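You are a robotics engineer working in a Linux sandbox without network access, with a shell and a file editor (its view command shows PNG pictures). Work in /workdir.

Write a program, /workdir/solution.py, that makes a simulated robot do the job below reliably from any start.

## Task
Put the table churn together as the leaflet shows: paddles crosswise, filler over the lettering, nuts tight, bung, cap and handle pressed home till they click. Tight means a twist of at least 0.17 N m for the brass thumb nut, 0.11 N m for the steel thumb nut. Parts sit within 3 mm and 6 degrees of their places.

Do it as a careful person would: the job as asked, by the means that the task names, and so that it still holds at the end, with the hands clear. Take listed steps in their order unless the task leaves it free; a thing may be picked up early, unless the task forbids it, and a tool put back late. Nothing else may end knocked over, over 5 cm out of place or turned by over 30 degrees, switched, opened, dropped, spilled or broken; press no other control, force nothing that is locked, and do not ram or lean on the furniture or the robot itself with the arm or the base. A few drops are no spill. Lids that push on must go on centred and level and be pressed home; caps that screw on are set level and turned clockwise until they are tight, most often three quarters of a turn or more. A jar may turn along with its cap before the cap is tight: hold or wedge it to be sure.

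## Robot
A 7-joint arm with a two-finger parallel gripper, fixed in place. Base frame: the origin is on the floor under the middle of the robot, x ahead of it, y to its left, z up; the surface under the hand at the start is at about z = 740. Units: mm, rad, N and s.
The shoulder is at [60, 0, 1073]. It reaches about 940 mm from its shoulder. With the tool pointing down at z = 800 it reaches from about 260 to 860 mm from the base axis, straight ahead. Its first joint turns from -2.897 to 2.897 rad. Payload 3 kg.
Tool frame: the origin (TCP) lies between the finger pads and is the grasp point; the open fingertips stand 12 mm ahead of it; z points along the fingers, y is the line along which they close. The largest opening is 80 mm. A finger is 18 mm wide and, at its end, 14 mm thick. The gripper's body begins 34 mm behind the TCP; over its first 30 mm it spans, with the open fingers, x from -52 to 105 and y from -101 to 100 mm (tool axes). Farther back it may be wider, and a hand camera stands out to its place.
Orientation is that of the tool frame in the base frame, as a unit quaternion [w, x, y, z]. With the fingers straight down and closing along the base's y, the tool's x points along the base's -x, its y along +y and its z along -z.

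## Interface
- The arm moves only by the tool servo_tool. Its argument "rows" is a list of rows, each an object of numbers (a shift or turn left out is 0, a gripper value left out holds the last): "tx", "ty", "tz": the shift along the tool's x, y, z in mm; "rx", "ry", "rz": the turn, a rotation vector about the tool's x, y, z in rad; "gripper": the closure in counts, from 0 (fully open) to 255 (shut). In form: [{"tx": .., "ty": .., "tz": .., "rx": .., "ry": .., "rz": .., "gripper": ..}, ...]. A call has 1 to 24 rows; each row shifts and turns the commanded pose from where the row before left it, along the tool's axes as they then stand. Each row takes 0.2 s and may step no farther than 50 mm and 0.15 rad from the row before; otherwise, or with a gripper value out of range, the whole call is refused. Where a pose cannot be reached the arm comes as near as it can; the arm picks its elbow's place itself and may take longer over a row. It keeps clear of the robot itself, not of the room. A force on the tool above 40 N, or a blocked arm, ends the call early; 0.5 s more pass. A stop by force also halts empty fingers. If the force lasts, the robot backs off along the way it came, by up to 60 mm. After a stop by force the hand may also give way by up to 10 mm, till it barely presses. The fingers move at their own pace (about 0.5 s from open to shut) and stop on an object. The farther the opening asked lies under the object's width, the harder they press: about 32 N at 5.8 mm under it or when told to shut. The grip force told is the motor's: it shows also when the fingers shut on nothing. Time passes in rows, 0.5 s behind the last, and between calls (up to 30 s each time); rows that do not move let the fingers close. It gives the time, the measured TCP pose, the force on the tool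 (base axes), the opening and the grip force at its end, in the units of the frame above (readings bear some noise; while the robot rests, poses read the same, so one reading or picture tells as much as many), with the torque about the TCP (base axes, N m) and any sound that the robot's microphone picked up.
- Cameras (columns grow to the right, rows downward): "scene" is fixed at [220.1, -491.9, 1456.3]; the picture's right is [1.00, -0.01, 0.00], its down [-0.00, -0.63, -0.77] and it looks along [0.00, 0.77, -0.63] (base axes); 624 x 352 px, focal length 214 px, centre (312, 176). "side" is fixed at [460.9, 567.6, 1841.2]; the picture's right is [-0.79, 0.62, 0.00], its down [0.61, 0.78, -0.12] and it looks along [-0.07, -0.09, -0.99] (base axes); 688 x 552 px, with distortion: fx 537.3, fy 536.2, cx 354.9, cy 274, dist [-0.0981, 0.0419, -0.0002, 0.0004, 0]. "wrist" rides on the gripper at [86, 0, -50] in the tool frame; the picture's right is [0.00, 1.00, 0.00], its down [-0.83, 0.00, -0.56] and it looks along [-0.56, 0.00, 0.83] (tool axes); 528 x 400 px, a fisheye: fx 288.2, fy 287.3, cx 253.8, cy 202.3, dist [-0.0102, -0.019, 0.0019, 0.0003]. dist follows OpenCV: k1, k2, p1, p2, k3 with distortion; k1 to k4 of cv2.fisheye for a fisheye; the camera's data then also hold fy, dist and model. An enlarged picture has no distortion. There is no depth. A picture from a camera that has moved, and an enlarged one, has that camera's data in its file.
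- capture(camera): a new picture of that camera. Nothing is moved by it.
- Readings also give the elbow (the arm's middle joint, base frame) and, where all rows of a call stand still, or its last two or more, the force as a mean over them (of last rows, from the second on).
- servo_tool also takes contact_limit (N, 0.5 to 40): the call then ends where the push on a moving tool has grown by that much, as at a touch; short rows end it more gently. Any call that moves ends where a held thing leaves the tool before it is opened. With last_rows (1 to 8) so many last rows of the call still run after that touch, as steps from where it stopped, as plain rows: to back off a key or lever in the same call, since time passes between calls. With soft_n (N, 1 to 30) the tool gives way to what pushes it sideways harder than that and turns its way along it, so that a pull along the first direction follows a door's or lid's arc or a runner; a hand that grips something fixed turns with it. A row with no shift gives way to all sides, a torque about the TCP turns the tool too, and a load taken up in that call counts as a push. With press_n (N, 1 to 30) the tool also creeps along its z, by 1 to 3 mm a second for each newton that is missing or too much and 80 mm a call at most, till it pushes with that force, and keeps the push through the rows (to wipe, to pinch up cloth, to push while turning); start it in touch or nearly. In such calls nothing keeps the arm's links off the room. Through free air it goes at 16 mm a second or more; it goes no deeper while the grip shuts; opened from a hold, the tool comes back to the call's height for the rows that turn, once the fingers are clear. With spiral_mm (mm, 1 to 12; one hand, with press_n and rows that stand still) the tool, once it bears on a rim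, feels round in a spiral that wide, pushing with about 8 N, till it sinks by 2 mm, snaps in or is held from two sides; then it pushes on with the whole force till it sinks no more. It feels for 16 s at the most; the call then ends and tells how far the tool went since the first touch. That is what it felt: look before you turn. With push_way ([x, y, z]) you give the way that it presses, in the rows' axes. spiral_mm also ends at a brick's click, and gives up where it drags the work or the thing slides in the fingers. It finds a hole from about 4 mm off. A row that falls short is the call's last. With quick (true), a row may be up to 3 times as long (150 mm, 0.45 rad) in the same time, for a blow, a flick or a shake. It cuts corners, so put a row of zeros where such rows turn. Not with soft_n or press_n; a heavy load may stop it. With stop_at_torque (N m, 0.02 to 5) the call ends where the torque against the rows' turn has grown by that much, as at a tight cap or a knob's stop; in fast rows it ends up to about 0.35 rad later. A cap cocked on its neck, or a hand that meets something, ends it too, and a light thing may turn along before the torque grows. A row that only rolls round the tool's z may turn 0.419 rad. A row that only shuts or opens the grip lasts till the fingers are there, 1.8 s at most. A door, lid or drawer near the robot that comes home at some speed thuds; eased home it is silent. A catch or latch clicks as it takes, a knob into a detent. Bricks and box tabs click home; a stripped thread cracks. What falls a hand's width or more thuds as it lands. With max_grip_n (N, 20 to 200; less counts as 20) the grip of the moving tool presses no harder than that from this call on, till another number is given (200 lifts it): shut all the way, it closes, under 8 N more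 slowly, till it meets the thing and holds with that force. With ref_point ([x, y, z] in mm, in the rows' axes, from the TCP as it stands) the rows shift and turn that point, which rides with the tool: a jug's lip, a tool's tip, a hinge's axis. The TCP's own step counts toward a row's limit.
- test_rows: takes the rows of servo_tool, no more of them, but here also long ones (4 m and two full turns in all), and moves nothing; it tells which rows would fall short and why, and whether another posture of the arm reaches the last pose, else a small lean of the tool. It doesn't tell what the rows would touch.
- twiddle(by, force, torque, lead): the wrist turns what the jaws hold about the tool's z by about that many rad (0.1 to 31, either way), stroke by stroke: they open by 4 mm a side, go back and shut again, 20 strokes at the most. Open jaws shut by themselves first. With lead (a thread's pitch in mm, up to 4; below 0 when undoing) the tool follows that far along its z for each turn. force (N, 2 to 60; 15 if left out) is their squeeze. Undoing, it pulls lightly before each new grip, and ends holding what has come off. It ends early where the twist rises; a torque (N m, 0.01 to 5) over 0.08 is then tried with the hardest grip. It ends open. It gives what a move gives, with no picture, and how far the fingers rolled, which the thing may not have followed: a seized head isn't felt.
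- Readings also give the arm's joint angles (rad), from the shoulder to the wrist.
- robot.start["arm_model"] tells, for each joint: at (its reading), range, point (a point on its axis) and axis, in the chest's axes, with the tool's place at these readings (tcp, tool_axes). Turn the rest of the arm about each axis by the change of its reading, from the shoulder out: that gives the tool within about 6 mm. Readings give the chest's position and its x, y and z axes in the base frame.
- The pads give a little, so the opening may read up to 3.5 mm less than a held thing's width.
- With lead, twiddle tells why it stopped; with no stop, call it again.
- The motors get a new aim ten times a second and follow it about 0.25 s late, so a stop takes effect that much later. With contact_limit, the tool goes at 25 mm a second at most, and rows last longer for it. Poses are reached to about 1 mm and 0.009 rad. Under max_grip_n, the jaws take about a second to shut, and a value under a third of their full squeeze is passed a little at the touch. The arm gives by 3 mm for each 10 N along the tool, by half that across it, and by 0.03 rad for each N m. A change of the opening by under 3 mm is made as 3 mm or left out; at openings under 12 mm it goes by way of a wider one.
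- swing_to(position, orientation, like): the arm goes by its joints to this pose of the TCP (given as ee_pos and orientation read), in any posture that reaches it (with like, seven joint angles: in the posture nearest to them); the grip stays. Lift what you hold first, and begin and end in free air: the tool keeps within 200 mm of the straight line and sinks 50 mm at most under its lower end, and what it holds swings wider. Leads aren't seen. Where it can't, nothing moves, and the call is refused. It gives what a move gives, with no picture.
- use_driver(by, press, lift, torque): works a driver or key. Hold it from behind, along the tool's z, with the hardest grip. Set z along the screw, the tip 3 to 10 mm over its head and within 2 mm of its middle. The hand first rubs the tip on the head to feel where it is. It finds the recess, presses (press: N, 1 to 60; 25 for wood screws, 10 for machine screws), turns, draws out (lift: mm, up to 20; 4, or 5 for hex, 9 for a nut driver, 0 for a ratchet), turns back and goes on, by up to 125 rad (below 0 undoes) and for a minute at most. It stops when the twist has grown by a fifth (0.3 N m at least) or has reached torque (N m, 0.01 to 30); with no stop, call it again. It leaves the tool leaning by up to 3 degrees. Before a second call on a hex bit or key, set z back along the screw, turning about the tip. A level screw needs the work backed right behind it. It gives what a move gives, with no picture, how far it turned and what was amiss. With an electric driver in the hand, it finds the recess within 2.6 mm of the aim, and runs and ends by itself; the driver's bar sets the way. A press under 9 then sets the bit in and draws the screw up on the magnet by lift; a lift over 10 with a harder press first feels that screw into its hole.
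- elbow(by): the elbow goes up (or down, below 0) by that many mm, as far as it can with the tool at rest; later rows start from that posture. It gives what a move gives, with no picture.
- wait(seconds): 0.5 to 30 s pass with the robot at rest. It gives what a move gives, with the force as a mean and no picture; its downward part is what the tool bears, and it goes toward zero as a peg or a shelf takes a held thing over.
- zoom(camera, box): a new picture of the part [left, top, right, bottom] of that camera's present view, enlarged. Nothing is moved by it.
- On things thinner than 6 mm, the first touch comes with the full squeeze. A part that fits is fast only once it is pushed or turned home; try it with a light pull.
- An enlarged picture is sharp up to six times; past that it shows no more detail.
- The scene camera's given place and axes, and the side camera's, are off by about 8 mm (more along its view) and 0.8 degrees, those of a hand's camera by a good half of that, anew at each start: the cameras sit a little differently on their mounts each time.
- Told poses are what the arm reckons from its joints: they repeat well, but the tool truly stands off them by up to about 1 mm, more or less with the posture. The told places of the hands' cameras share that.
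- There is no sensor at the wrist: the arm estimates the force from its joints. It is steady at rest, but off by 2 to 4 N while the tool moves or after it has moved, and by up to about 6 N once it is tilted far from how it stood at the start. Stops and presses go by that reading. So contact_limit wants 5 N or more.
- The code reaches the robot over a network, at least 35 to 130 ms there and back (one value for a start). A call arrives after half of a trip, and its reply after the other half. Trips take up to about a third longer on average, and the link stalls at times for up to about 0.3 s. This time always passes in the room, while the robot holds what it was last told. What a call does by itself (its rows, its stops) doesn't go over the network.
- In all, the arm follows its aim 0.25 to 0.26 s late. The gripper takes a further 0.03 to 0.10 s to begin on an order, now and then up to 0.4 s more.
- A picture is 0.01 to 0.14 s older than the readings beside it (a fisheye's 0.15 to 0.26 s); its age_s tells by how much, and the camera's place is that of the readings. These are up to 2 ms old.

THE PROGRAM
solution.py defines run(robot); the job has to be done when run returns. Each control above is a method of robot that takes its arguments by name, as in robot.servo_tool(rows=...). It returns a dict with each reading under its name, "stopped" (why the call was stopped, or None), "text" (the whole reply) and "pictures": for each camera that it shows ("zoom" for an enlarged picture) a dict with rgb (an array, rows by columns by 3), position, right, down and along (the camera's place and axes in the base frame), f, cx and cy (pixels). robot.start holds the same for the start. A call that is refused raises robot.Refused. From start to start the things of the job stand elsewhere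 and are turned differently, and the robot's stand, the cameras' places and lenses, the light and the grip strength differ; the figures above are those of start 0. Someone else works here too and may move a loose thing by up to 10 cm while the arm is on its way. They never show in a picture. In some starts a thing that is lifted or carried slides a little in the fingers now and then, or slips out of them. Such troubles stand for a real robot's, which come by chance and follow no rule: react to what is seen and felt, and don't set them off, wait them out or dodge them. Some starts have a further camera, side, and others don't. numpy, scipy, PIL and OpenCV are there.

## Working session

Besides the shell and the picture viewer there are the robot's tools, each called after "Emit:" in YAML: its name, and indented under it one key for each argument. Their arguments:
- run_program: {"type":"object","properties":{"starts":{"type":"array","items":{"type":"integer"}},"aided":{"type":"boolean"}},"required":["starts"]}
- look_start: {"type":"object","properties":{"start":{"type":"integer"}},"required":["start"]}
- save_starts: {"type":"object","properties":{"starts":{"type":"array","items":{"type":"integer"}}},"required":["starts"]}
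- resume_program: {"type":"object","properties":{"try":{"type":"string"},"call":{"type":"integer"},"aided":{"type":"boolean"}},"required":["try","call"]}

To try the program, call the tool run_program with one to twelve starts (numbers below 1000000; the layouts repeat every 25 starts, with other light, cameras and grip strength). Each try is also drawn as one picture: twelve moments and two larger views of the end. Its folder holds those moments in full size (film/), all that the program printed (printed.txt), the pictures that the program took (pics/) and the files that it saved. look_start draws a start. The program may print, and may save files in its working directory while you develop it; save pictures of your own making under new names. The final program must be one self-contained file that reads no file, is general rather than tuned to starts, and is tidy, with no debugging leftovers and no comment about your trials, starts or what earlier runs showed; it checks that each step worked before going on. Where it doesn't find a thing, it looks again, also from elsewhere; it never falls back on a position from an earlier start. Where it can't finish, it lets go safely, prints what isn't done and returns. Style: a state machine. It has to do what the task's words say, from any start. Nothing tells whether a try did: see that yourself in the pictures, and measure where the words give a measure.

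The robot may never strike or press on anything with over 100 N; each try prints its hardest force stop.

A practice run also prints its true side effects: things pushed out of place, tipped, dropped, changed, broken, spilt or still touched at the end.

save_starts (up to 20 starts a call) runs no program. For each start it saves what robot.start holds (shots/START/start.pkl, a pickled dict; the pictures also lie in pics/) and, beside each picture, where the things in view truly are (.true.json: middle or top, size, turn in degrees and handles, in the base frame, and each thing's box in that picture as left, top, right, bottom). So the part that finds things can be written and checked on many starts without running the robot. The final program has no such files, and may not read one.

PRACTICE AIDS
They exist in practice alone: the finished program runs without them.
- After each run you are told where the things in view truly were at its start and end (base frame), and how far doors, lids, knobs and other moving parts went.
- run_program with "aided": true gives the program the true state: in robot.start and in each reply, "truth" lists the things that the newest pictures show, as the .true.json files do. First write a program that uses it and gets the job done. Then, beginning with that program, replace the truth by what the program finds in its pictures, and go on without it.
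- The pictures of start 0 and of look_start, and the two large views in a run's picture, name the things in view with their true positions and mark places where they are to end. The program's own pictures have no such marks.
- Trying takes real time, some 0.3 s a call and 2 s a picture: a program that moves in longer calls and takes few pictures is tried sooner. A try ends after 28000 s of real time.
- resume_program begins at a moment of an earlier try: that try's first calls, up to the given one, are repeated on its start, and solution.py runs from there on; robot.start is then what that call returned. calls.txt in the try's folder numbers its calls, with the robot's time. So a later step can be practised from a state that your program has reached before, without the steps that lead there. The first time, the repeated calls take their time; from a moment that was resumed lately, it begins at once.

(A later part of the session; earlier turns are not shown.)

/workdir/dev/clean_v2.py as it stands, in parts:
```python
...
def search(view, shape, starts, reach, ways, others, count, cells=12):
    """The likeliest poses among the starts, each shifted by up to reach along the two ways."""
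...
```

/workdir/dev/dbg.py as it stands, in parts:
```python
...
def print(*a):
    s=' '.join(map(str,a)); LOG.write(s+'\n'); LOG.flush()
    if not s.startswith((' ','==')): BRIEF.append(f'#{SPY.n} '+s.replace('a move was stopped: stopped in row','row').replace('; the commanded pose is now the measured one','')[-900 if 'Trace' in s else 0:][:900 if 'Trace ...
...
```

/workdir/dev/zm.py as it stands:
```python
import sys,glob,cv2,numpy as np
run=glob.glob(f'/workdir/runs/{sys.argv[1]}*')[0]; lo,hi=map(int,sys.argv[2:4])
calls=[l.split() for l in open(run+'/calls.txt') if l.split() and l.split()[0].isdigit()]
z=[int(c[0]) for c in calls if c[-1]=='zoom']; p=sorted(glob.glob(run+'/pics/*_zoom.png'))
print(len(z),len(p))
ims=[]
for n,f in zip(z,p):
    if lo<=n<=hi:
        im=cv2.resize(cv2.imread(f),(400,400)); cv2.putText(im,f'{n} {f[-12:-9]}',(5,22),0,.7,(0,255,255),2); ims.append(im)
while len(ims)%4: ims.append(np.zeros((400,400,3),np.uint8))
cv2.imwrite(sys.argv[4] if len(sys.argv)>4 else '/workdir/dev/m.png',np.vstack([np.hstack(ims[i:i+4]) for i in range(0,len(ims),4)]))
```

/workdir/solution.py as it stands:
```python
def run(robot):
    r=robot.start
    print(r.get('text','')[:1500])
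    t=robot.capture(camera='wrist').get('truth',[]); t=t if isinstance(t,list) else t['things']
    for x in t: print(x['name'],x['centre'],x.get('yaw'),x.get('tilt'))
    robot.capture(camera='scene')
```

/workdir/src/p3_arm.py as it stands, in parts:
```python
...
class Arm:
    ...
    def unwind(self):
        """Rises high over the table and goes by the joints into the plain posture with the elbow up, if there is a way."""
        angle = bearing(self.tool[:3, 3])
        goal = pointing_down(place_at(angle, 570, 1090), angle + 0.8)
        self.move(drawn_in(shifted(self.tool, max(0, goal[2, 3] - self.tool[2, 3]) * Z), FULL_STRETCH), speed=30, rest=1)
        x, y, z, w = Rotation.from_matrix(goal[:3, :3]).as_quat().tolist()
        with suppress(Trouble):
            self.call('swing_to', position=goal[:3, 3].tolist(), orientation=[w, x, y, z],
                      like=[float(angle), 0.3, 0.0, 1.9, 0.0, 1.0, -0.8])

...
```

```bash
cd /workdir/dev; python3 zm.py 055_start124 170 215 m.png; sed -n '88,103p' ../runs/056_start126/log.txt | cut -c1-260; grep -n "LID = \|PADDLE = " -A7 ../solution.py ../src/p4_parts.py | cut -c1-190 | head -30
```

```text
63 63
   fit#229 spindle 0.68 [501.18 382.47 748.25] yaw 58.4 tilt 0.1 (5.3s)
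   fit#229 paddle 0.64 [500.77 382.14 771.18] yaw 148.1 tilt 0.3 (0.6s)
   check paddle [0.17 0.55 1.43] yaw -0.3 tilt 0.4
== restage [lid] call 231 t=478 wall=477
   #232 servo_tool  [143] p=[519.4, 377.8, 1010.6] F=[-0.4, 2.2, -0.2] M=[-0.18, 0.0, -0.12] w=35.4  
   fit#237 lid 0.64 [871.08 171.89 739.15] yaw -152.0 tilt 0.0 (0.2s)
   #240 servo_tool  [255] p=[848.4, 159.4, 764.4] F=[-0.5, -0.5, 2.8] M=[-0.09, 0.25, -0.13] w=25.8  
   fit#243 lid 0.67 [721.25 -32.97 768.82] yaw -129.1 tilt 0.3 (0.2s)
   held True [ 17.29   0.13 -32.77] yaw -179.9 tilt 18.2 rot [-0.003 -0.003 -0.   ] moved [-0.67 -0.29  0.65]
   #245 servo_tool {'contact_limit': 5}  p=[702.2, -54.3, 765.1] F=[2.2, -0.1, -1.8] M=[-0.05, 0.32, 0.02] w=25.8  stopped in row 13: TOUCH
   #247 servo_tool  [143] p=[702.4, -54.0, 766.3] F=[1.4, -0.1, 0.5] M=[-0.02, 0.2, -0.07] w=35.6  
== pick [lid] call 249 t=522 wall=511
   #250 servo_tool  [143] p=[697.2, -59.7, 820.3] F=[0.3, 1.9, -1.1] M=[-0.22, 0.06, -0.21] w=35.6  
   fit#253 lid 0.67 [718.56 -34.03 739.56] yaw -128.8 tilt 0.0 (0.3s)
   #256 servo_tool  [255] p=[699.4, -57.2, 761.5] F=[1.3, 1.4, 2.3] M=[-0.24, 0.2, 0.01] w=25.8  
== mount [lid] call 257 t=536 wall=522
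../src/p4_parts.py:60:PADDLE = Kind('paddle', paddle_shape(), PALE_WOOD, 1300, 2, 24, (0, 22), 2,
../src/p4_parts.py-61-              (Pinch((0, 0, 6), (0, 0, 24), 24, Y, 0.5),
../src/p4_parts.py-62-               *[Pinch((26 * side, 0, 0), (50 * side, 0, 24), 8, Y) for side in (-1, 1)],
../src/p4_parts.py-63-               *[Pinch((26 * side, -4, 12), (50 * side, 4, 12), 24, Z) for side in (-1, 1)]),
../src/p4_parts.py-64-              ((QUARTER, QUARTER), (QUARTER, QUARTER + 0.16), (QUARTER, QUARTER - 0.16), ON_SIDE))
../src/p4_parts.py:65:LID = Kind('lid', lid_shape(), PALE_WOOD, 13500, 1, 26, (30, 21.5), 2,
../src/p4_parts.py-66-           (*[Pinch((15 * side, 0, 10), (35 * side, 0, BAR_TOP), 26, Y, 0, DISC_TOP) for side in (-1, 1)],
../src/p4_parts.py-67-            Pinch((0, POST_Y, 24), (0, POST_Y, 41), 8, None, 0, BAR_TOP)))
../src/p4_parts.py-68-WHEEL = Kind('wheel', wheel_shape(), (0.8, 0.15, -1.0), 3600, 1, 20, (0, 22), 2,
../src/p4_parts.py-69-             (Pinch((0, 0, 8), (0, 0, WHEEL_HUB), 20, Y, 0.5, 6.5),), (), tuple(turn(Z, a) for a in around(4)[1:]))
../src/p4_parts.py-70-PINION = Kind('pinion', pinion_shape(), BRASS, 600, 4, 21, (0, 22), 24,
../src/p4_parts.py-71-              (Pinch((0, 0, 0), (0, 0, 20), 21, None, 0, 8), end_pinch(pinion_shape())),
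../src/p4_parts.py-72-              (ON_SIDE, (QUARTER, 0.17), (QUARTER, 0.35), ON_HEAD), (turn(Z, -np.pi / 6), turn(Z, np.pi / 6)))
```

View /workdir/dev/m.png

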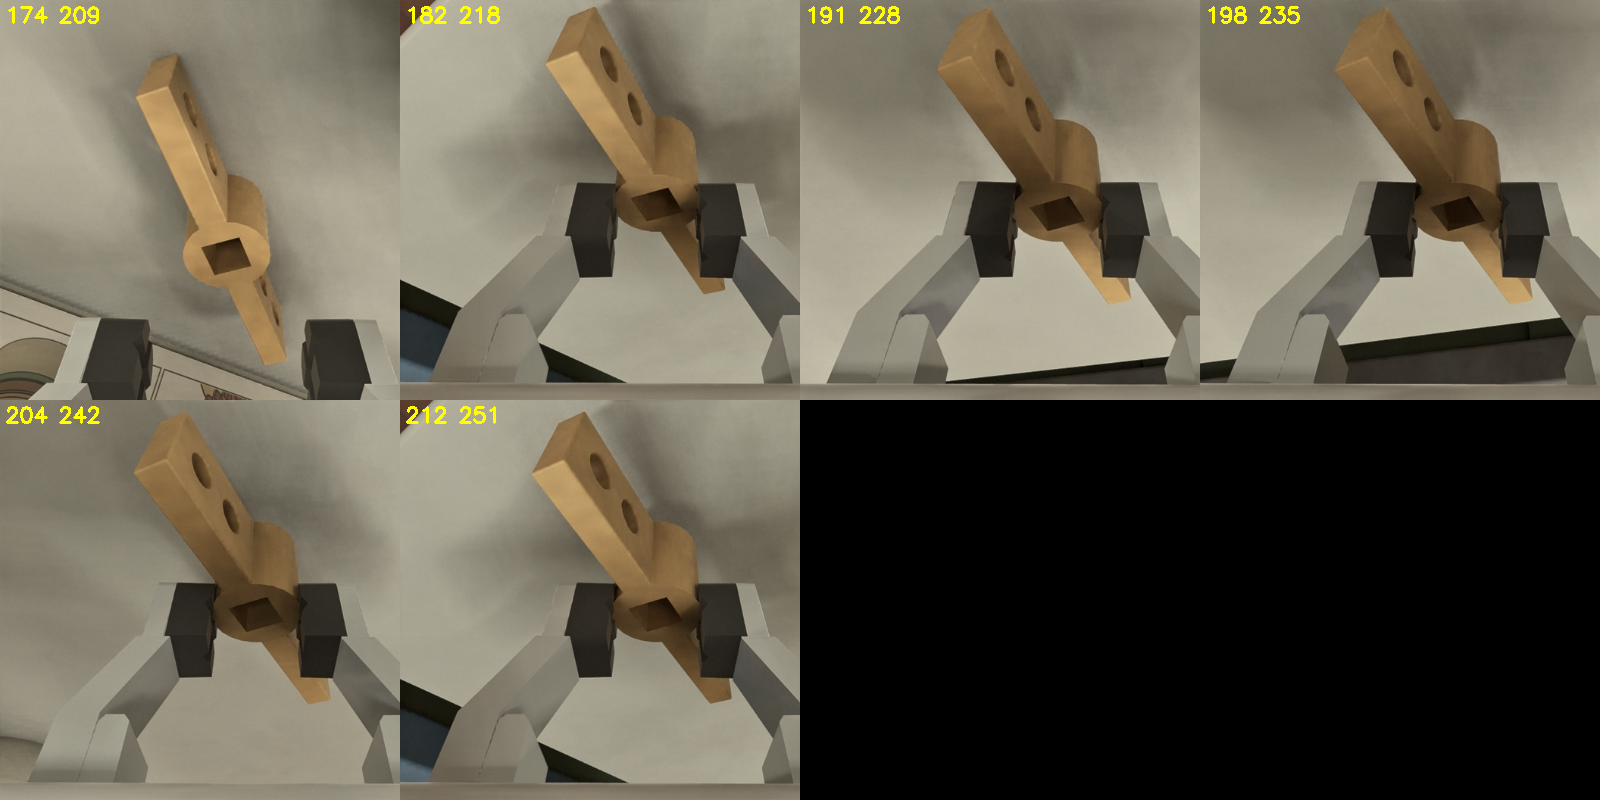

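Emit:
resume_program:
  try: "055_start126"
  call: 235
  aided: true

```text
start 126: the program ran to its end; ended at 523 s after 2 calls; force stops 1, the hardest at 100 N; side effects: churn lid is still touched; picture: runs/059_start126/film.png
truly, at the start (base frame, mm): churn crock middle [502.0, 382.0, 804.0], turned -32.0 degrees; churn spindle middle [498.0, 596.0, 821.0], turned -32.0 degrees; churn paddle middle [292.0, 585.0, 752.0], turned 34.0 degrees; churn paddle middle [350.0, 318.0, 752.0], turned 100.0 degrees; paddle collar middle [191.0, 568.0, 747.0], turned 80.0 degrees; churn lid middle [872.0, 172.0, 767.0], turned -152.0 degrees; churn pinion middle [436.0, 621.0, 750.0], turned 62.0 degrees; crank wheel middle [687.0, 322.0, 760.0], turned 88.0 degrees; brass thumb nut middle [460.0, 265.0, 747.0], turned -47.0 degrees; brass thumb nut middle [609.0, 447.0, 747.0], turned 171.0 degrees; spindle cap middle [356.0, 526.0, 748.0], turned 166.0 degrees; steel thumb nut middle [553.0, 145.0, 746.0], turned -19.0 degrees; crank handle middle [602.0, 118.0, 750.0], turned 130.0 degrees; filler bung middle [656.0, 466.0, 752.0], turned 141.0 degrees
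truly, at the end (base frame, mm): churn crock middle [502.0, 382.0, 804.0], turned -32.0 degrees; churn spindle middle [502.0, 382.0, 824.0], turned -32.0 degrees; churn paddle middle [502.0, 382.0, 820.0], turned 58.0 degrees; churn paddle middle [502.0, 381.0, 782.0], turned 149.0 degrees; paddle collar middle [502.0, 381.0, 801.0], turned 22.0 degrees; churn lid middle [871.0, 171.0, 797.0], turned -152.0 degrees; churn pinion middle [436.0, 621.0, 750.0], turned 62.0 degrees; crank wheel middle [687.0, 322.0, 760.0], turned 88.0 degrees; brass thumb nut middle [460.0, 265.0, 747.0], turned -47.0 degrees; brass thumb nut middle [609.0, 447.0, 747.0], turned 171.0 degrees; spindle cap middle [356.0, 526.0, 748.0], turned 166.0 degrees; steel thumb nut middle [553.0, 145.0, 746.0], turned -19.0 degrees; crank handle middle [602.0, 118.0, 750.0], turned 130.0 degrees; filler bung middle [656.0, 466.0, 752.0], turned 141.0 degrees; cooler lid middle [1044.0, 365.0, 819.0], turned -45.0 degrees; dairy cooler middle [1044.0, 365.0, 775.0], turned -45.0 degrees
time_s: 523.3
ee_pos: [847.4, 159.7, 794.9]
orientation: [0.156, -0.237, 0.958, 0.037]
wrist_force: [-0.1, 0.9, -4.8]
moment: [0.04, 0.08, -0.23]
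grip_width: 25.8
grasp_force: 37.1
joint angles: [0.176, 1.051, 0.023, 1.246, 0.138, 0.541, -0.408]
elbow: [370.0, 57.1, 1159.1]
joints allow a turn about the tool's z of: [2.793, -3.665]
chest position: [0.2, 0.0, 1073.0]
chest axes: [[1.0, 0.0, -0.0001], [0.0, 1.0, 0.0], [0.0001, 0.0, 1.0]]
stops so far: 1, the hardest at 100 N
churn crock [502.0, 382.0, 804.0] -32.0 0
churn spindle [502.0, 382.0, 824.0] -32.0 0
churn paddle [502.0, 382.0, 820.0] 58.0 0
churn paddle [502.0, 381.0, 782.0] 149.0 0
paddle collar [502.0, 381.0, 801.0] 22.0 0
churn lid [871.0, 171.0, 797.0] -152.0 0
churn pinion [436.0, 621.0, 750.0] 62.0 0
crank wheel [687.0, 322.0, 760.0] 88.0 0
brass thumb nut [460.0, 265.0, 747.0] -47.0 0
brass thumb nut [609.0, 447.0, 747.0] 171.0 0
spindle cap [356.0, 526.0, 748.0] 166.0 0
steel thumb nut [553.0, 145.0, 746.0] -19.0 0
crank handle [602.0, 118.0, 750.0] 130.0 83
filler bung [656.0, 466.0, 752.0] 141.0 0
cooler lid [1044.0, 365.0, 819.0] -45.0 0
dairy cooler [1044.0, 365.0, 775.0] -45.0 0
```

```bash
cd /workdir; for r in 055_start126 056_start126; do awk '$1<=222{d=$2-p; p=$2; printf "%s:%.1f%s ", $1,d,$4} END {print "\n"}' runs/$r/calls.txt | sed 's/servo_tool//g; s/twiddle/TW/g; s/swing_to/SW/g; s/0\.[0-9]zoom/Z/g'; done; grep "^==" runs/056_start126/log.txt | cut -c1-45 | tr '\n' ';'
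```

```text
1:1.0 2:1.7 3:1.9SW 4:3.8 5:2.6 6:Z 7:3.2 8:Z 9:3.2 10:Z 11:3.3 12:0.8elbow 13:Z 14:3.2 15:0.8elbow 16:Z 17:3.2 18:1.1elbow 19:Z 20:3.0 21:Z 22:3.2 23:Z 24:3.2 25:Z 26:3.2 27:Z 28:3.2 29:Z 30:2.3 31:5.0 32:Z 33:4.3 34:2.8 35:Z 36:7.4 37:2.0 38:Z 39:5.4 40:Z 41:8.2 42:Z 43:4.4 44:Z 45:3.4 46:Z 47:5.4 48:Z 49:4.3 50:Z 51:3.6 52:3.0 53:Z 54:5.5 55:3.3 56:Z 57:2.9 58:2.6 59:Z 60:4.5 61:Z 62:3.5 63:2.2 64:Z 65:3.7 66:0.8elbow 67:2.0 68:0.8elbow 69:Z 70:5.4 71:3.8 72:Z 73:1.6 74:4.7 75:Z 76:1.6 77:4.6 78:4.5 79:Z 80:2.1 81:3.6 82:2.8 83:Z 84:6.8 85:2.4 86:1.2 87:2.7 88:1.9 89:2.5 90:Z 91:2.0 92:Z 93:Z 94:2.0 95:3.7 96:2.0 97:1.4 98:4.9 99:1.2 100:1.9 101:1.8 102:2.6 103:Z 104:1.9 105:2.2 106:Z 107:3.2 108:Z 109:7.9 110:2.6 111:3.8 112:3.7 113:Z 114:2.1 115:2.3 116:1.0 117:2.8 118:1.5 119:1.8 120:2.2 121:Z 122:2.4 123:3.1 124:1.8 125:1.1 126:1.8 127:1.4 128:1.0 129:2.5 130:Z 131:2.2 132:2.3 133:1.2 134:2.8 135:2.0 136:3.0 137:Z 138:2.0 139:Z 140:Z 141:7.9 142:2.0 143:2.0 144:3.1 145:1.0 146:4.0 147:5.3 148:1.0 149:2.6 150:1.6 151:2.5 152:Z 153:1.9 154:2.2 155:Z 156:3.5 157:Z 158:8.2 159:4.0 160:3.8 161:3.7 162:Z 163:1.9 164:2.4 165:1.1 166:2.8 167:2.1 168:3.4 169:Z 170:2.0 171:Z 172:Z 173:7.7 174:2.0 175:2.0 176:3.2 177:0.9 178:2.7 179:5.4 180:1.2 181:2.5 182:1.6 183:2.6 184:Z 185:2.0 186:2.2 187:Z 188:3.4 189:Z 190:8.2 191:3.6 192:3.8 193:3.8 194:Z 195:2.0 196:2.4 197:1.1 198:2.8 199:2.0 200:3.1 201:Z 202:2.0 203:Z 204:Z 205:7.9 206:2.0 207:2.0 208:3.3 209:0.8 210:4.4 211:5.3 212:1.2 213:2.6 214:1.5 215:2.6 216:Z 217:1.9 218:2.2 219:Z 220:3.4 221:Z 222:9.0 

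1:1.0 2:1.7 3:1.9SW 4:3.8 5:2.6 6:Z 7:3.2 8:Z 9:3.2 10:Z 11:3.2 12:0.9elbow 13:Z 14:3.2 15:0.9elbow 16:Z 17:3.2 18:1.1elbow 19:Z 20:3.0 21:Z 22:3.2 23:Z 24:3.2 25:Z 26:3.2 27:Z 28:3.2 29:Z 30:2.2 31:4.8 32:Z 33:4.9 34:Z 35:6.4 36:2.0 37:Z 38:4.9 39:Z 40:6.6 41:Z 42:3.6 43:Z 44:3.2 45:Z 46:4.6 47:Z 48:3.6 49:Z 50:4.0 51:Z 52:2.0 53:2.9 54:Z 55:4.9 56:3.3 57:Z 58:2.6 59:2.5 60:Z 61:4.0 62:Z 63:3.1 64:2.1 65:0.9elbow 66:Z 67:3.3 68:0.9elbow 69:1.9 70:0.9elbow 71:Z 72:5.2 73:3.8 74:Z 75:1.6 76:4.8 77:Z 78:1.6 79:4.6 80:4.6 81:Z 82:1.8 83:3.7 84:2.7 85:Z 86:5.3 87:2.4 88:1.1 89:2.8 90:1.8 91:2.6 92:Z 93:2.0 94:Z 95:Z 96:1.8 97:3.8 98:1.9 99:1.4 100:4.8 101:1.1 102:2.0 103:1.8 104:2.6 105:Z 106:1.9 107:2.2 108:Z 109:3.4 110:Z 111:6.4 112:2.6 113:3.8 114:3.7 115:Z 116:2.0 117:2.4 118:1.1 119:2.6 120:1.7 121:1.8 122:2.1 123:Z 124:2.3 125:3.1 126:1.7 127:1.0 128:1.9 129:1.4 130:1.0 131:2.5 132:Z 133:2.0 134:2.4 135:1.1 136:2.6 137:2.0 138:0.8elbow 139:3.0 140:Z 141:2.0 142:Z 143:Z 144:6.7 145:2.0 146:1.9 147:3.4 148:2.6 149:3.9 150:5.4 151:1.2 152:2.5 153:1.6 154:2.6 155:Z 156:1.9 157:2.2 158:Z 159:3.2 160:Z 161:6.2 162:4.2 163:0.9elbow 164:3.7 165:3.8 166:Z 167:1.9 168:2.3 169:1.2 170:2.6 171:2.1 172:0.8elbow 173:3.4 174:Z 175:1.6 176:1.9 177:Z 178:Z 179:6.5 180:2.0 181:2.0 182:3.1 183:0.8 184:2.8 185:5.3 186:1.2 187:2.6 188:1.6 189:2.5 190:Z 191:1.9 192:2.2 193:Z 194:3.2 195:Z 196:6.3 197:3.6 198:3.8 199:3.7 200:Z 201:2.0 202:2.3 203:1.2 204:2.7 205:2.0 206:3.0 207:Z 208:2.0 209:Z 210:Z 211:7.1 212:2.0 213:2.0 214:3.3 215:0.8 216:4.2 217:5.3 218:1.0 219:2.6 220:1.6 221:2.5 222:Z 

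== survey [spindle] call 0 t=0 wall=0;== study_crock [spindle] call 71 t=133 wall=1;== pick [spindle] call 81 t=160 wall=152;== mount [spindle] call 89 t=180 wall=168;== secure [spindle] call 102 t=203 wall=191;== check [spindle] call 102 t=203 wall=191;== restage [first paddle] call 110 t=215 wall;== pick [first paddle] call 129 t=257 wall=23;== mount [first paddle] call 136 t=269 wall=2;== secure [first paddle] call 152 t=307 wall=;== check [first paddle] call 152 t=307 wall=2;== pick [collar] call 160 t=318 wall=301;== mount [collar] call 170 t=345 wall=318;== secure [collar] call 187 t=382 wall=367;== check [collar] call 187 t=382 wall=367;== pick [second paddle] call 195 t=393 wall=3;== mount [second paddle] call 204 t=419 wall=;== secure [second paddle] call 219 t=455 wall;== check [second paddle] call 219 t=455 wall=;== restage [lid] call 231 t=478 wall=477;== pick [lid] call 249 t=522 wall=511;== mount [lid] call 257 t=536 wall=522;== secure [lid] call 275 t=580 wall=581;== check [lid] call 275 t=580 wall=581;
```

```bash
cd /workdir; cat > solution.py <<'E'
def run(robot):
    r=robot.start
    print({k:v for k,v in r.items() if k not in ('text','pictures','truth','chest axes','chest position','arm_model')})
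E
```

```text
(no output)
```

Emit:
resume_program:
  try: "055_start126"
  call: 128

```text
start 126: the program ran to its end; ended at 269 s after 0 calls; force stops 1, the hardest at 100 N; side effects: none; picture: runs/060_start126/film.png
truly, at the start (base frame, mm): churn crock middle [502.0, 382.0, 804.0], turned -32.0 degrees; churn spindle middle [498.0, 596.0, 821.0], turned -32.0 degrees; churn paddle middle [292.0, 585.0, 752.0], turned 34.0 degrees; churn paddle middle [350.0, 318.0, 752.0], turned 100.0 degrees; paddle collar middle [191.0, 568.0, 747.0], turned 80.0 degrees; churn lid middle [872.0, 172.0, 767.0], turned -152.0 degrees; churn pinion middle [436.0, 621.0, 750.0], turned 62.0 degrees; crank wheel middle [687.0, 322.0, 760.0], turned 88.0 degrees; brass thumb nut middle [460.0, 265.0, 747.0], turned -47.0 degrees; brass thumb nut middle [609.0, 447.0, 747.0], turned 171.0 degrees; spindle cap middle [356.0, 526.0, 748.0], turned 166.0 degrees; steel thumb nut middle [553.0, 145.0, 746.0], turned -19.0 degrees; crank handle middle [602.0, 118.0, 750.0], turned 130.0 degrees; filler bung middle [656.0, 466.0, 752.0], turned 141.0 degrees
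truly, at the end (base frame, mm): churn crock middle [502.0, 382.0, 804.0], turned -32.0 degrees; churn spindle middle [502.0, 382.0, 824.0], turned -32.0 degrees; churn paddle middle [292.0, 585.0, 752.0], turned 34.0 degrees; churn paddle middle [290.0, 400.0, 752.0], turned 101.0 degrees; paddle collar middle [191.0, 568.0, 747.0], turned 80.0 degrees; churn lid middle [872.0, 172.0, 767.0], turned -152.0 degrees; churn pinion middle [436.0, 621.0, 750.0], turned 62.0 degrees; crank wheel middle [687.0, 322.0, 760.0], turned 88.0 degrees; brass thumb nut middle [460.0, 265.0, 747.0], turned -47.0 degrees; brass thumb nut middle [609.0, 447.0, 747.0], turned 171.0 degrees; spindle cap middle [356.0, 526.0, 748.0], turned 166.0 degrees; steel thumb nut middle [553.0, 145.0, 746.0], turned -19.0 degrees; crank handle middle [602.0, 118.0, 750.0], turned 130.0 degrees; filler bung middle [656.0, 466.0, 752.0], turned 141.0 degrees; spindle holder middle [501.0, 598.0, 749.0], turned -47.0 degrees
{'stopped': None, 'time_s': 268.8, 'ee_pos': [290.1, 401.6, 814.6], 'orientation': [-0.043, -0.58, 0.814, -0.018], 'wrist_force': [-0.2, 0.8, 1.1], 'mean force': [-0.14, 0.82, 1.16], 'moment': [-0.26, 0.23, -0.16], 'grip_width': 32.9, 'grasp_force': 0.1, 'joint angles': [0.735, 0.309, 0.288, 2.45, -0.183, 0.494, -0.059], 'elbow': [170.9, 131.9, 1349.9], "joints allow a turn about the tool's z of": [2.967, -4.189], 'stops so far': '1, the hardest at 100 N'}
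```

Emit:
resume_program:
  try: "055_start126"
  call: 68

```text
start 126: the program ran to its end; ended at 140 s after 0 calls; force stops 0; side effects: none; picture: runs/061_start126/film.png
truly, at the start (base frame, mm): churn crock middle [502.0, 382.0, 804.0], turned -32.0 degrees; churn spindle middle [498.0, 596.0, 821.0], turned -32.0 degrees; churn paddle middle [292.0, 585.0, 752.0], turned 34.0 degrees; churn paddle middle [350.0, 318.0, 752.0], turned 100.0 degrees; paddle collar middle [191.0, 568.0, 747.0], turned 80.0 degrees; churn lid middle [872.0, 172.0, 767.0], turned -152.0 degrees; churn pinion middle [436.0, 621.0, 750.0], turned 62.0 degrees; crank wheel middle [687.0, 322.0, 760.0], turned 88.0 degrees; brass thumb nut middle [460.0, 265.0, 747.0], turned -47.0 degrees; brass thumb nut middle [609.0, 447.0, 747.0], turned 171.0 degrees; spindle cap middle [356.0, 526.0, 748.0], turned 166.0 degrees; steel thumb nut middle [553.0, 145.0, 746.0], turned -19.0 degrees; crank handle middle [602.0, 118.0, 750.0], turned 130.0 degrees; filler bung middle [656.0, 466.0, 752.0], turned 141.0 degrees
truly, at the end (base frame, mm): churn crock middle [502.0, 382.0, 804.0], turned -32.0 degrees; churn spindle middle [498.0, 596.0, 821.0], turned -32.0 degrees; churn paddle middle [292.0, 585.0, 752.0], turned 34.0 degrees; churn paddle middle [350.0, 318.0, 752.0], turned 100.0 degrees; paddle collar middle [191.0, 568.0, 747.0], turned 80.0 degrees; churn lid middle [872.0, 172.0, 767.0], turned -152.0 degrees; churn pinion middle [436.0, 621.0, 750.0], turned 62.0 degrees; crank wheel middle [687.0, 322.0, 760.0], turned 88.0 degrees; brass thumb nut middle [460.0, 265.0, 747.0], turned -47.0 degrees; brass thumb nut middle [609.0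, 447.0, 747.0], turned 171.0 degrees; spindle cap middle [356.0, 526.0, 748.0], turned 166.0 degrees; steel thumb nut middle [553.0, 145.0, 746.0], turned -19.0 degrees; crank handle middle [602.0, 118.0, 750.0], turned 130.0 degrees; filler bung middle [656.0, 466.0, 752.0], turned 141.0 degrees; spindle holder middle [501.0, 599.0, 749.0], turned -47.0 degrees
{'stopped': None, 'time_s': 140.4, 'ee_pos': [220.8, 517.4, 1041.1], 'orientation': [0.059, 0.872, -0.474, 0.107], 'wrist_force': [-0.9, 1.9, 0.2], 'moment': [-0.33, 0.11, -0.1], 'grip_width': 80.0, 'grasp_force': 0.0, 'joint angles': [0.721, 0.129, 0.628, 1.988, -0.262, 1.236, -0.684], 'elbow': [108.0, 107.1, 1378.1], 'out of reach, approached as far as the arm can': 'row 1'}
```

Emit:
resume_program:
  try: "055_start126"
  call: 115

```text
start 126: the program ran to its end; ended at 247 s after 0 calls; force stops 0; side effects: none; picture: runs/062_start126/film.png
truly, at the start (base frame, mm): churn crock middle [502.0, 382.0, 804.0], turned -32.0 degrees; churn spindle middle [498.0, 596.0, 821.0], turned -32.0 degrees; churn paddle middle [292.0, 585.0, 752.0], turned 34.0 degrees; churn paddle middle [350.0, 318.0, 752.0], turned 100.0 degrees; paddle collar middle [191.0, 568.0, 747.0], turned 80.0 degrees; churn lid middle [872.0, 172.0, 767.0], turned -152.0 degrees; churn pinion middle [436.0, 621.0, 750.0], turned 62.0 degrees; crank wheel middle [687.0, 322.0, 760.0], turned 88.0 degrees; brass thumb nut middle [460.0, 265.0, 747.0], turned -47.0 degrees; brass thumb nut middle [609.0, 447.0, 747.0], turned 171.0 degrees; spindle cap middle [356.0, 526.0, 748.0], turned 166.0 degrees; steel thumb nut middle [553.0, 145.0, 746.0], turned -19.0 degrees; crank handle middle [602.0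, 118.0, 750.0], turned 130.0 degrees; filler bung middle [656.0, 466.0, 752.0], turned 141.0 degrees
truly, at the end (base frame, mm): churn crock middle [502.0, 382.0, 804.0], turned -32.0 degrees; churn spindle middle [502.0, 382.0, 824.0], turned -32.0 degrees; churn paddle middle [292.0, 585.0, 752.0], turned 34.0 degrees; churn paddle middle [350.0, 318.0, 752.0], turned 100.0 degrees; paddle collar middle [191.0, 568.0, 747.0], turned 80.0 degrees; churn lid middle [872.0, 172.0, 767.0], turned -152.0 degrees; churn pinion middle [436.0, 621.0, 750.0], turned 62.0 degrees; crank wheel middle [687.0, 322.0, 760.0], turned 88.0 degrees; brass thumb nut middle [460.0, 265.0, 747.0], turned -47.0 degrees; brass thumb nut middle [609.0, 447.0, 747.0], turned 171.0 degrees; spindle cap middle [356.0, 526.0, 748.0], turned 166.0 degrees; steel thumb nut middle [553.0, 145.0, 746.0], turned -19.0 degrees; crank handle middle [602.0, 118.0, 750.0], turned 130.0 degrees; filler bung middle [656.0, 466.0, 752.0], turned 141.0 degrees; spindle holder middle [501.0, 598.0, 749.0], turned -47.0 degrees
{'stopped': None, 'time_s': 246.9, 'ee_pos': [350.0, 318.4, 758.2], 'orientation': [-0.032, -0.58, 0.814, -0.023], 'wrist_force': [1.0, 0.5, 1.3], 'mean force': [1.0, 0.56, 1.35], 'moment': [-0.18, 0.2, -0.04], 'grip_width': 32.9, 'grasp_force': 0.1, 'joint angles': [0.672, 0.412, 0.119, 2.527, -0.293, 0.288, -0.173], 'elbow': [211.9, 132.9, 1329.9], "joints allow a turn about the tool's z of": [3.316, -4.014]}
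```

Emit:
resume_program:
  try: "055_start126"
  call: 117

```text
start 126: the program ran to its end; ended at 251 s after 0 calls; force stops 1, the hardest at 100 N; side effects: churn paddle2 is still touched; picture: runs/063_start126/film.png
truly, at the start (base frame, mm): churn crock middle [502.0, 382.0, 804.0], turned -32.0 degrees; churn spindle middle [498.0, 596.0, 821.0], turned -32.0 degrees; churn paddle middle [292.0, 585.0, 752.0], turned 34.0 degrees; churn paddle middle [350.0, 318.0, 752.0], turned 100.0 degrees; paddle collar middle [191.0, 568.0, 747.0], turned 80.0 degrees; churn lid middle [872.0, 172.0, 767.0], turned -152.0 degrees; churn pinion middle [436.0, 621.0, 750.0], turned 62.0 degrees; crank wheel middle [687.0, 322.0, 760.0], turned 88.0 degrees; brass thumb nut middle [460.0, 265.0, 747.0], turned -47.0 degrees; brass thumb nut middle [609.0, 447.0, 747.0], turned 171.0 degrees; spindle cap middle [356.0, 526.0, 748.0], turned 166.0 degrees; steel thumb nut middle [553.0, 145.0, 746.0], turned -19.0 degrees; crank handle middle [602.0, 118.0, 750.0], turned 130.0 degrees; filler bung middle [656.0, 466.0, 752.0], turned 141.0 degrees
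truly, at the end (base frame, mm): churn crock middle [502.0, 382.0, 804.0], turned -32.0 degrees; churn spindle middle [502.0, 382.0, 824.0], turned -32.0 degrees; churn paddle middle [292.0, 585.0, 752.0], turned 34.0 degrees; churn paddle middle [350.0, 318.0, 782.0], turned 100.0 degrees; paddle collar middle [191.0, 568.0, 747.0], turned 80.0 degrees; churn lid middle [872.0, 172.0, 767.0], turned -152.0 degrees; churn pinion middle [436.0, 621.0, 750.0], turned 62.0 degrees; crank wheel middle [687.0, 322.0, 760.0], turned 88.0 degrees; brass thumb nut middle [460.0, 265.0, 747.0], turned -47.0 degrees; brass thumb nut middle [609.0, 447.0, 747.0], turned 171.0 degrees; spindle cap middle [356.0, 526.0, 748.0], turned 166.0 degrees; steel thumb nut middle [553.0, 145.0, 746.0], turned -19.0 degrees; crank handle middle [602.0, 118.0, 750.0], turned 130.0 degrees; filler bung middle [656.0, 466.0, 752.0], turned 141.0 degrees; spindle holder middle [501.0, 598.0, 749.0], turned -47.0 degrees
{'stopped': None, 'time_s': 250.7, 'ee_pos': [350.0, 318.5, 788.3], 'orientation': [-0.032, -0.58, 0.814, -0.023], 'wrist_force': [-0.2, 1.1, 1.9], 'moment': [-0.41, 0.1, -0.03], 'grip_width': 23.0, 'grasp_force': 37.1, 'joint angles': [0.635, 0.318, 0.166, 2.553, -0.246, 0.358, -0.209], 'elbow': [193.0, 115.1, 1348.1], "joints allow a turn about the tool's z of": [3.316, -4.014], 'stops so far': '1, the hardest at 100 N'}
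```

```bash
cd /workdir; sed -n '/restage \[first paddle\]/,/pick \[first paddle\]/p' runs/056_start126/log.txt | cut -c1-240; sed -n '/restage \[second paddle\]/,/pick \[second paddle\]/p' runs/056_start124/log.txt | cut -c1-240; cd dev; python3 zm.py 055_start126 110 131 m.png
```

```text
== restage [first paddle] call 110 t=215 wall=207
   #111 servo_tool  [150] p=[507.7, 363.4, 1011.6] F=[0.4, 0.6, 0.4] M=[-0.34, 0.1, 0.01] w=32.9  
   fit#115 paddle 0.65 [349.68 317.96 739.54] yaw 99.9 tilt 0.0 (0.2s)
   #118 servo_tool  [255] p=[350.1, 318.8, 758.6] F=[-0.3, 0.6, 5.3] M=[-0.13, 0.13, -0.04] w=22.5  
   fit#123 paddle 0.60 [289.52 398.49 769.86] yaw 100.7 tilt 0.8 (0.1s)
   held True [  0.79  -0.05 -19.03] yaw 29.2 tilt 5.0 rot [ 0.006 -0.007 -0.006] moved [-0.24 -0.25  0.16]
   #125 servo_tool {'contact_limit': 5}  p=[289.0, 400.0, 758.4] F=[-0.5, -0.3, 2.3] M=[-0.11, 0.11, 0.01] w=22.5  stopped in row 12: TOUCH
   #127 servo_tool  [150] p=[288.9, 400.0, 759.6] F=[-0.5, -0.3, 1.8] M=[-0.14, 0.12, 0.0] w=32.7  
== pick [first paddle] call 129 t=257 wall=238
== restage [second paddle] call 167 t=352 wall=332
   #168 servo_tool  [150] p=[451.5, 403.5, 1004.3] F=[-0.3, -1.4, -0.1] M=[-0.05, 0.08, 0.01] w=34.7  
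   fit#172 paddle 0.67 [547.5  501.04 739.52] yaw 93.6 tilt 0.0 (0.2s)
   #175 servo_tool  [255] p=[547.1, 501.5, 758.0] F=[-0.2, -0.8, 0.1] M=[0.15, 0.07, 0.18] w=23.8  
   fit#180 paddle 0.67 [677.2  -61.07 770.08] yaw 26.4 tilt 0.4 (0.1s)
   held True [ -0.32  -0.14 -18.72] yaw 19.6 tilt 0.4 rot [ 0.007 -0.001 -0.007] moved [-0.02  0.37  0.24]
   #182 servo_tool {'contact_limit': 5}  p=[677.1, -62.4, 758.5] F=[-0.1, -0.8, 0.6] M=[0.23, 0.03, 0.19] w=23.8  stopped in row 13: TOUCH
   #184 servo_tool  [150] p=[677.1, -62.5, 759.3] F=[0.0, -0.5, 0.1] M=[0.22, 0.05, 0.17] w=33.0  
== pick [second paddle] call 186 t=396 wall=368
153 153
```

View /workdir/dev/m.png

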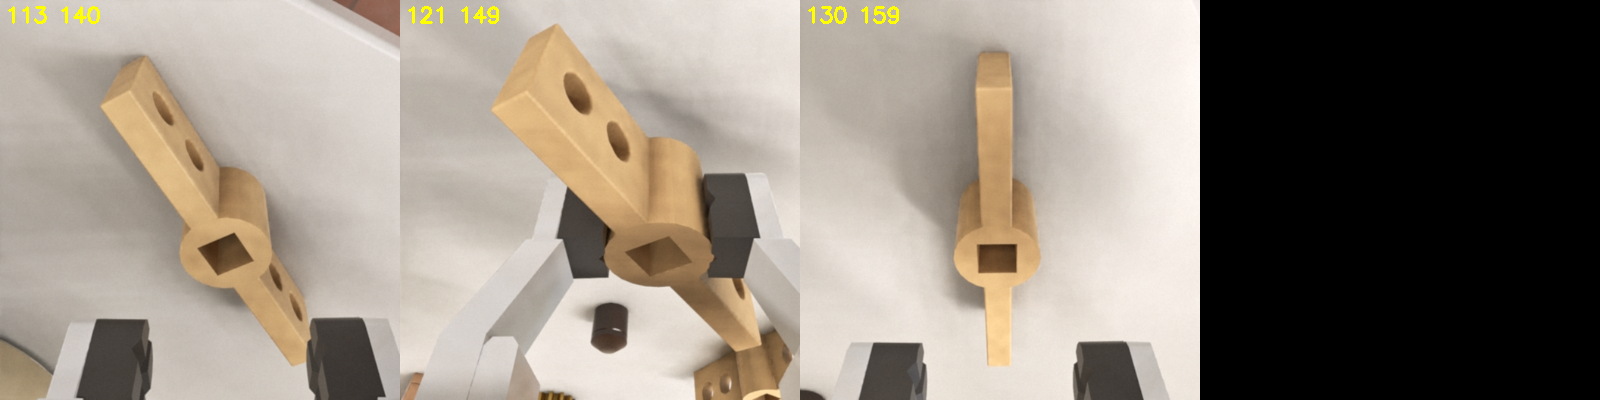

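Emit:
resume_program:
  try: "055_start126"
  call: 116

```text
start 126: the program ran to its end; ended at 248 s after 0 calls; force stops 1, the hardest at 100 N; side effects: churn paddle2 is still touched; picture: runs/064_start126/film.png
truly, at the start (base frame, mm): churn crock middle [502.0, 382.0, 804.0], turned -32.0 degrees; churn spindle middle [498.0, 596.0, 821.0], turned -32.0 degrees; churn paddle middle [292.0, 585.0, 752.0], turned 34.0 degrees; churn paddle middle [350.0, 318.0, 752.0], turned 100.0 degrees; paddle collar middle [191.0, 568.0, 747.0], turned 80.0 degrees; churn lid middle [872.0, 172.0, 767.0], turned -152.0 degrees; churn pinion middle [436.0, 621.0, 750.0], turned 62.0 degrees; crank wheel middle [687.0, 322.0, 760.0], turned 88.0 degrees; brass thumb nut middle [460.0, 265.0, 747.0], turned -47.0 degrees; brass thumb nut middle [609.0, 447.0, 747.0], turned 171.0 degrees; spindle cap middle [356.0, 526.0, 748.0], turned 166.0 degrees; steel thumb nut middle [553.0, 145.0, 746.0], turned -19.0 degrees; crank handle middle [602.0, 118.0, 750.0], turned 130.0 degrees; filler bung middle [656.0, 466.0, 752.0], turned 141.0 degrees
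truly, at the end (base frame, mm): churn crock middle [502.0, 382.0, 804.0], turned -32.0 degrees; churn spindle middle [502.0, 382.0, 824.0], turned -32.0 degrees; churn paddle middle [292.0, 585.0, 752.0], turned 34.0 degrees; churn paddle middle [350.0, 318.0, 752.0], turned 100.0 degrees; paddle collar middle [191.0, 568.0, 747.0], turned 80.0 degrees; churn lid middle [872.0, 172.0, 767.0], turned -152.0 degrees; churn pinion middle [436.0, 621.0, 750.0], turned 62.0 degrees; crank wheel middle [687.0, 322.0, 760.0], turned 88.0 degrees; brass thumb nut middle [460.0, 265.0, 747.0], turned -47.0 degrees; brass thumb nut middle [609.0, 447.0, 747.0], turned 171.0 degrees; spindle cap middle [356.0, 526.0, 748.0], turned 166.0 degrees; steel thumb nut middle [553.0, 145.0, 746.0], turned -19.0 degrees; crank handle middle [602.0, 118.0, 750.0], turned 130.0 degrees; filler bung middle [656.0, 466.0, 752.0], turned 141.0 degrees; spindle holder middle [501.0, 598.0, 749.0], turned -47.0 degrees
{'stopped': 'stopped in row 2: the force on the tool passed its limit at 100 N (the readings are from after the stop); the commanded pose is now the measured one', 'time_s': 247.9, 'ee_pos': [349.6, 318.2, 758.7], 'orientation': [-0.032, -0.58, 0.814, -0.023], 'wrist_force': [1.3, 1.5, 2.3], 'mean force': [0.76, 0.02, 4.1], 'moment': [-0.33, 0.25, -0.04], 'grip_width': 23.0, 'grasp_force': 37.2, 'joint angles': [0.67, 0.408, 0.119, 2.529, -0.293, 0.29, -0.173], 'elbow': [210.9, 132.9, 1329.9], "joints allow a turn about the tool's z of": [3.316, -4.014], 'stops so far': '1, the hardest at 100 N', 'stopped in row 2': 'the force on the tool passed its limit at 100 N (the readings are from after the stop); the commanded pose is now the measured one'}
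```

```bash
cd /workdir/runs; python3 - <<'E'
import glob,re
rows=[]
for f in sorted(glob.glob('0[2-5]*/log.txt')):
    st=''
    for l in open(f):
        if l.startswith('=='): st=' '.join(l.split()[1:4])
        m=re.search(r'servo_tool\s+\[255\] p=\[(.*?)\] F=\[(.*?)\].* w=([\d.]+)(.*)',l)
        if m and ('pick' in st or 'restage' in st or 'shift' in st):
            F=eval(m[2]); rows.append((abs(F[2]),f[:12],st,F,m[3],m[4].strip()[:100]))
print(len(rows)); rows.sort(reverse=True)
for r in rows[:14]: print(r[1:])
print([r[1:] for r in rows if r[5]][:10])
E
grep -n "def hand_shape" -A22 ../dev/clean_v2.py; grep -rn "max_grip_n" ../src | head
```

```text
964
('031_start4/l', 'pick [first paddle]', (0.9, -1.9, 5.6), '22.6', '')
('056_start126', 'restage [first paddle]', (-0.3, 0.6, 5.3), '22.5', '')
('036_start44/', 'pick [lid] call', (-2.9, -0.8, 5.1), '25.8', '')
('030_start21/', 'pick [first brass', (-1.8, 0.1, 4.6), '21.8', '')
('032_start11/', 'pick [first paddle]', (1.3, -0.3, 4.3), '22.6', '')
('036_start42/', 'pick [spindle] call', (2.9, 2.3, 4.2), '9.9', '')
('053_start115', 'restage [handle] call', (-2.4, -1.9, 4.1), '19.8', '')
('036_start42/', 'restage [lid] call', (1.9, 1.3, 4.1), '26.0', "{'hardest press of base, trunk or arm so far': '44 N'}")
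('026_start6/l', 'pick [spindle] call', (0.3, -0.1, 4.1), '9.8', '')
('053_start115', 'restage [lid] call', (-2.7, 3.0, 4.0), '7.6', '')
('038_start60/', 'shift_churn [steel nut]', (2.4, -0.7, 4.0), '25.7', '')
('038_start57/', 'shift_churn [steel nut]', (1.9, -0.2, 4.0), '25.9', '')
('031_start1/l', 'pick [spindle] call', (0.6, -1.4, 4.0), '9.5', '')
('026_start6/l', 'pick [cap] call', (-2.0, 0.7, 4.0), '17.2', '')
[('036_start42/', 'restage [lid] call', (1.9, 1.3, 4.1), '26.0', "{'hardest press of base, trunk or arm so far': '44 N'}"), ('036_start42/', 'restage [bung] call', (1.9, 1.5, 3.7), '27.6', "{'hardest press of base, trunk or arm so far': '44 N'}"), ('036_start42/', 'pick [bung] call', (2.7, 0.4, 3.6), '27.3', "{'hardest press of base, trunk or arm so far': '44 N'}"), ('036_start42/', 'restage [second brass', (2.5, 0.7, 3.4), '22.1', "{'hardest press of base, trunk or arm so far': '44 N'}"), ('036_start42/', 'pick [bung] call', (1.9, 1.9, 3.2), '27.3', "{'hardest press of base, trunk or arm so far': '44 N'}"), ('036_start42/', 'shift_churn [lid] call', (2.2, -0.2, 2.9), '17.9', "{'hardest press of base, trunk or arm so far': '44 N'}"), ('036_start42/', 'pick [second brass', (3.1, 1.0, 2.8), '21.8', "{'hardest press of base, trunk or arm so far': '44 N'}"), ('036_start42/', 'pick [lid] call', (0.7, 0.7, 2.6), '25.7', "{'hardest press of base, trunk or arm so far': '44 N'}"), ('036_start42/', 'pick [first brass', (2.7, 0.8, 2.6), '22.1', "{'hardest press of base, trunk or arm so far': '44 N'}"), ('036_start42/', 'shift_churn [pinion] call', (1.2, 2.5, 2.5), '26.0', "{'hardest press of base, trunk or arm so far': '44 N'}")]
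396:def hand_shape(opening):
397-    """The gripper and its camera in the tool frame, with the edges of the finger pads."""
398-    blocks = [Block((-22, 22), (-104, 104), (-48, -34)), Block((-33, 33), (-104, 104), (-100, -48))]
399-    for side in (-1, 1):
400-        for half, (near, far), z in ((9, (0, 14.5), (-5, 12)), (10, (7, 19), (-15, -5)), (10.5, (12, 27), (-34, -15))):
401-            blocks.append(Block((-half, half), tuple(sorted(side * (opening / 2 + y) for y in (near, far))), z))
402-    shape = Shape(1.0, *blocks)
403-    for side in (-1, 1):
404-        face, back = side * opening / 2, side * (opening / 2 + 9.5)
405-        shape.line((9, back, -4), (9, back, 8))
406-        shape.line((9, face + side, 9.8), (9, back, 9.8))
407-        shape.line((-9, face + side * 1.5, -4.8), (-9, back - side * 2, -4.8))
408-    return shape
409-
410-
411-# ---------------------------------------------------------------- pictures and fitting
412-
413-FREE, FIXED = 1e3, 1e-4
414-SURE = 0.42     # the agreement from which a fit is believed
415-ON_TABLE = (FREE, FREE, 0.3, FIXED, FIXED, 1.0)
416-
417-
418-class View:
```

```bash
cd /workdir; cat > solution.py <<'E'
import numpy as np
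def run(robot):
    rng=np.random.default_rng(0)
    def cyc(tag,n,shut):
        out=[]; last=np.zeros(3)
        for i in range(n):
            if i:
                d=rng.uniform(-1,1,3)*(0.7,0.7,0.03); s=d-last; last=d
                robot.servo_tool(rows=[{'tx':float(s[0]),'ty':float(s[1]),'rz':float(s[2])},{},{}])
            t0=robot.wait(seconds=0.5)['time_s']; r=shut()
            out.append(f"{r['mean force'][2] if 'mean force' in r else r['wrist_force'][2]:.1f}"+('!'+r['stopped'].split(' at ')[1][:5] if r['stopped'] else ''))
            w,g,dt=r['grip_width'],r['grasp_force'],r['time_s']-t0
            robot.servo_tool(rows=[{'gripper':150},{}],max_grip_n=200)
        robot.servo_tool(rows=[{'tx':float(-last[0]),'ty':float(-last[1]),'rz':float(-last[2])},{},{}])
        print(tag,w,g,round(dt,1),' '.join(out))
    r=robot.servo_tool(rows=[{'gripper':255},{}]); print('first',r['stopped']); robot.servo_tool(rows=[{'gripper':150},{}])
    cyc('plain',25,lambda: robot.servo_tool(rows=[{'gripper':255},{}]))
    cyc('max60',25,lambda: robot.servo_tool(rows=[{'gripper':255},{}],max_grip_n=60))
    cyc('max20',10,lambda: robot.servo_tool(rows=[{'gripper':255},{}],max_grip_n=20))
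E
```

```text
(no output)
```

Emit:
resume_program:
  try: "055_start126"
  call: 115

```text
start 126: the program ran to its end; ended at 525 s after 242 calls; force stops 1, the hardest at 100 N; side effects: none; picture: runs/065_start126/film.png
truly, at the start (base frame, mm): churn crock middle [502.0, 382.0, 804.0], turned -32.0 degrees; churn spindle middle [498.0, 596.0, 821.0], turned -32.0 degrees; churn paddle middle [292.0, 585.0, 752.0], turned 34.0 degrees; churn paddle middle [350.0, 318.0, 752.0], turned 100.0 degrees; paddle collar middle [191.0, 568.0, 747.0], turned 80.0 degrees; churn lid middle [872.0, 172.0, 767.0], turned -152.0 degrees; churn pinion middle [436.0, 621.0, 750.0], turned 62.0 degrees; crank wheel middle [687.0, 322.0, 760.0], turned 88.0 degrees; brass thumb nut middle [460.0, 265.0, 747.0], turned -47.0 degrees; brass thumb nut middle [609.0, 447.0, 747.0], turned 171.0 degrees; spindle cap middle [356.0, 526.0, 748.0], turned 166.0 degrees; steel thumb nut middle [553.0, 145.0, 746.0], turned -19.0 degrees; crank handle middle [602.0, 118.0, 750.0], turned 130.0 degrees; filler bung middle [656.0, 466.0, 752.0], turned 141.0 degrees
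truly, at the end (base frame, mm): churn crock middle [502.0, 382.0, 804.0], turned -32.0 degrees; churn spindle middle [502.0, 382.0, 824.0], turned -32.0 degrees; churn paddle middle [292.0, 585.0, 752.0], turned 34.0 degrees; churn paddle middle [350.0, 317.0, 752.0], turned 100.0 degrees; paddle collar middle [191.0, 568.0, 747.0], turned 80.0 degrees; churn lid middle [872.0, 172.0, 767.0], turned -152.0 degrees; churn pinion middle [436.0, 621.0, 750.0], turned 62.0 degrees; crank wheel middle [687.0, 322.0, 760.0], turned 88.0 degrees; brass thumb nut middle [460.0, 265.0, 747.0], turned -47.0 degrees; brass thumb nut middle [609.0, 447.0, 747.0], turned 171.0 degrees; spindle cap middle [356.0, 526.0, 748.0], turned 166.0 degrees; steel thumb nut middle [553.0, 145.0, 746.0], turned -19.0 degrees; crank handle middle [602.0, 118.0, 750.0], turned 130.0 degrees; filler bung middle [656.0, 466.0, 752.0], turned 141.0 degrees; spindle holder middle [501.0, 598.0, 749.0], turned -47.0 degrees
first stopped in row 2: the force on the tool passed its limit at 100 N (the readings are from after the stop); the commanded pose is now the measured one
plain 22.8 36.9 1.6 2.3 2.6 2.5 3.0 3.6 3.3 2.6 2.6 2.6 2.6 3.3 3.0 2.6 2.5 2.0 1.7 2.1 1.3 1.2 1.9 2.4 2.4 2.5 2.6 2.6
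max60 22.5 37.0 1.2 2.9 1.9 2.2 2.7 2.2 2.1 2.4 1.6 1.5 1.8 2.4 2.1 1.9 2.1 2.2 2.6 1.8 2.1 1.1 1.9 1.2 1.4 0.8 0.6 1.4
max20 23.0 16.7 1.4 1.6 1.8 2.4 2.1 2.6 2.8 2.3 2.1 1.8 2.1
```

```bash
cd /workdir; cat > solution.py <<'E'
import numpy as np
def run(robot):
    rng=np.random.default_rng(1)
    r=robot.servo_tool(rows=[{'gripper':255},{}],max_grip_n=60); print('first max60',r['stopped'],r['grip_width']); robot.servo_tool(rows=[{'gripper':150},{}],max_grip_n=200)
    def cyc(tag,n,skew,**k):
        out=[]; last=np.zeros(4)
        for i in range(n):
            d=rng.uniform(-1,1,4)*(0.8,0.6,1.5,0.02)+(0,0,0,skew); s=d-last; last=d
            rows=[{'gripper':150},{}]+[{'rz':float(s[3]/4)}]*4*int(abs(s[3])>.1)+[{'tx':float(s[0]),'ty':float(s[1]),'tz':float(s[2]),'rz':float(s[3]*(abs(s[3])<=.1))},{},{},{'gripper':255},{}]
            r=robot.servo_tool(rows=rows,**k)
            if r['stopped']: out.append(f"{i}:{np.round(d,2)} {r['stopped'][:70]}")
        robot.servo_tool(rows=[{'gripper':150},{},{'tx':float(-last[0]),'ty':float(-last[1]),'tz':float(-last[2])}]+[{'rz':float(-last[3]/4)}]*4+[{},{}],max_grip_n=200)
        print(tag,n,r['grip_width'],out)
    cyc('plain',150,0.0)
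    cyc('max60',100,0.0,max_grip_n=60)
E
```

```text
(no output)
```

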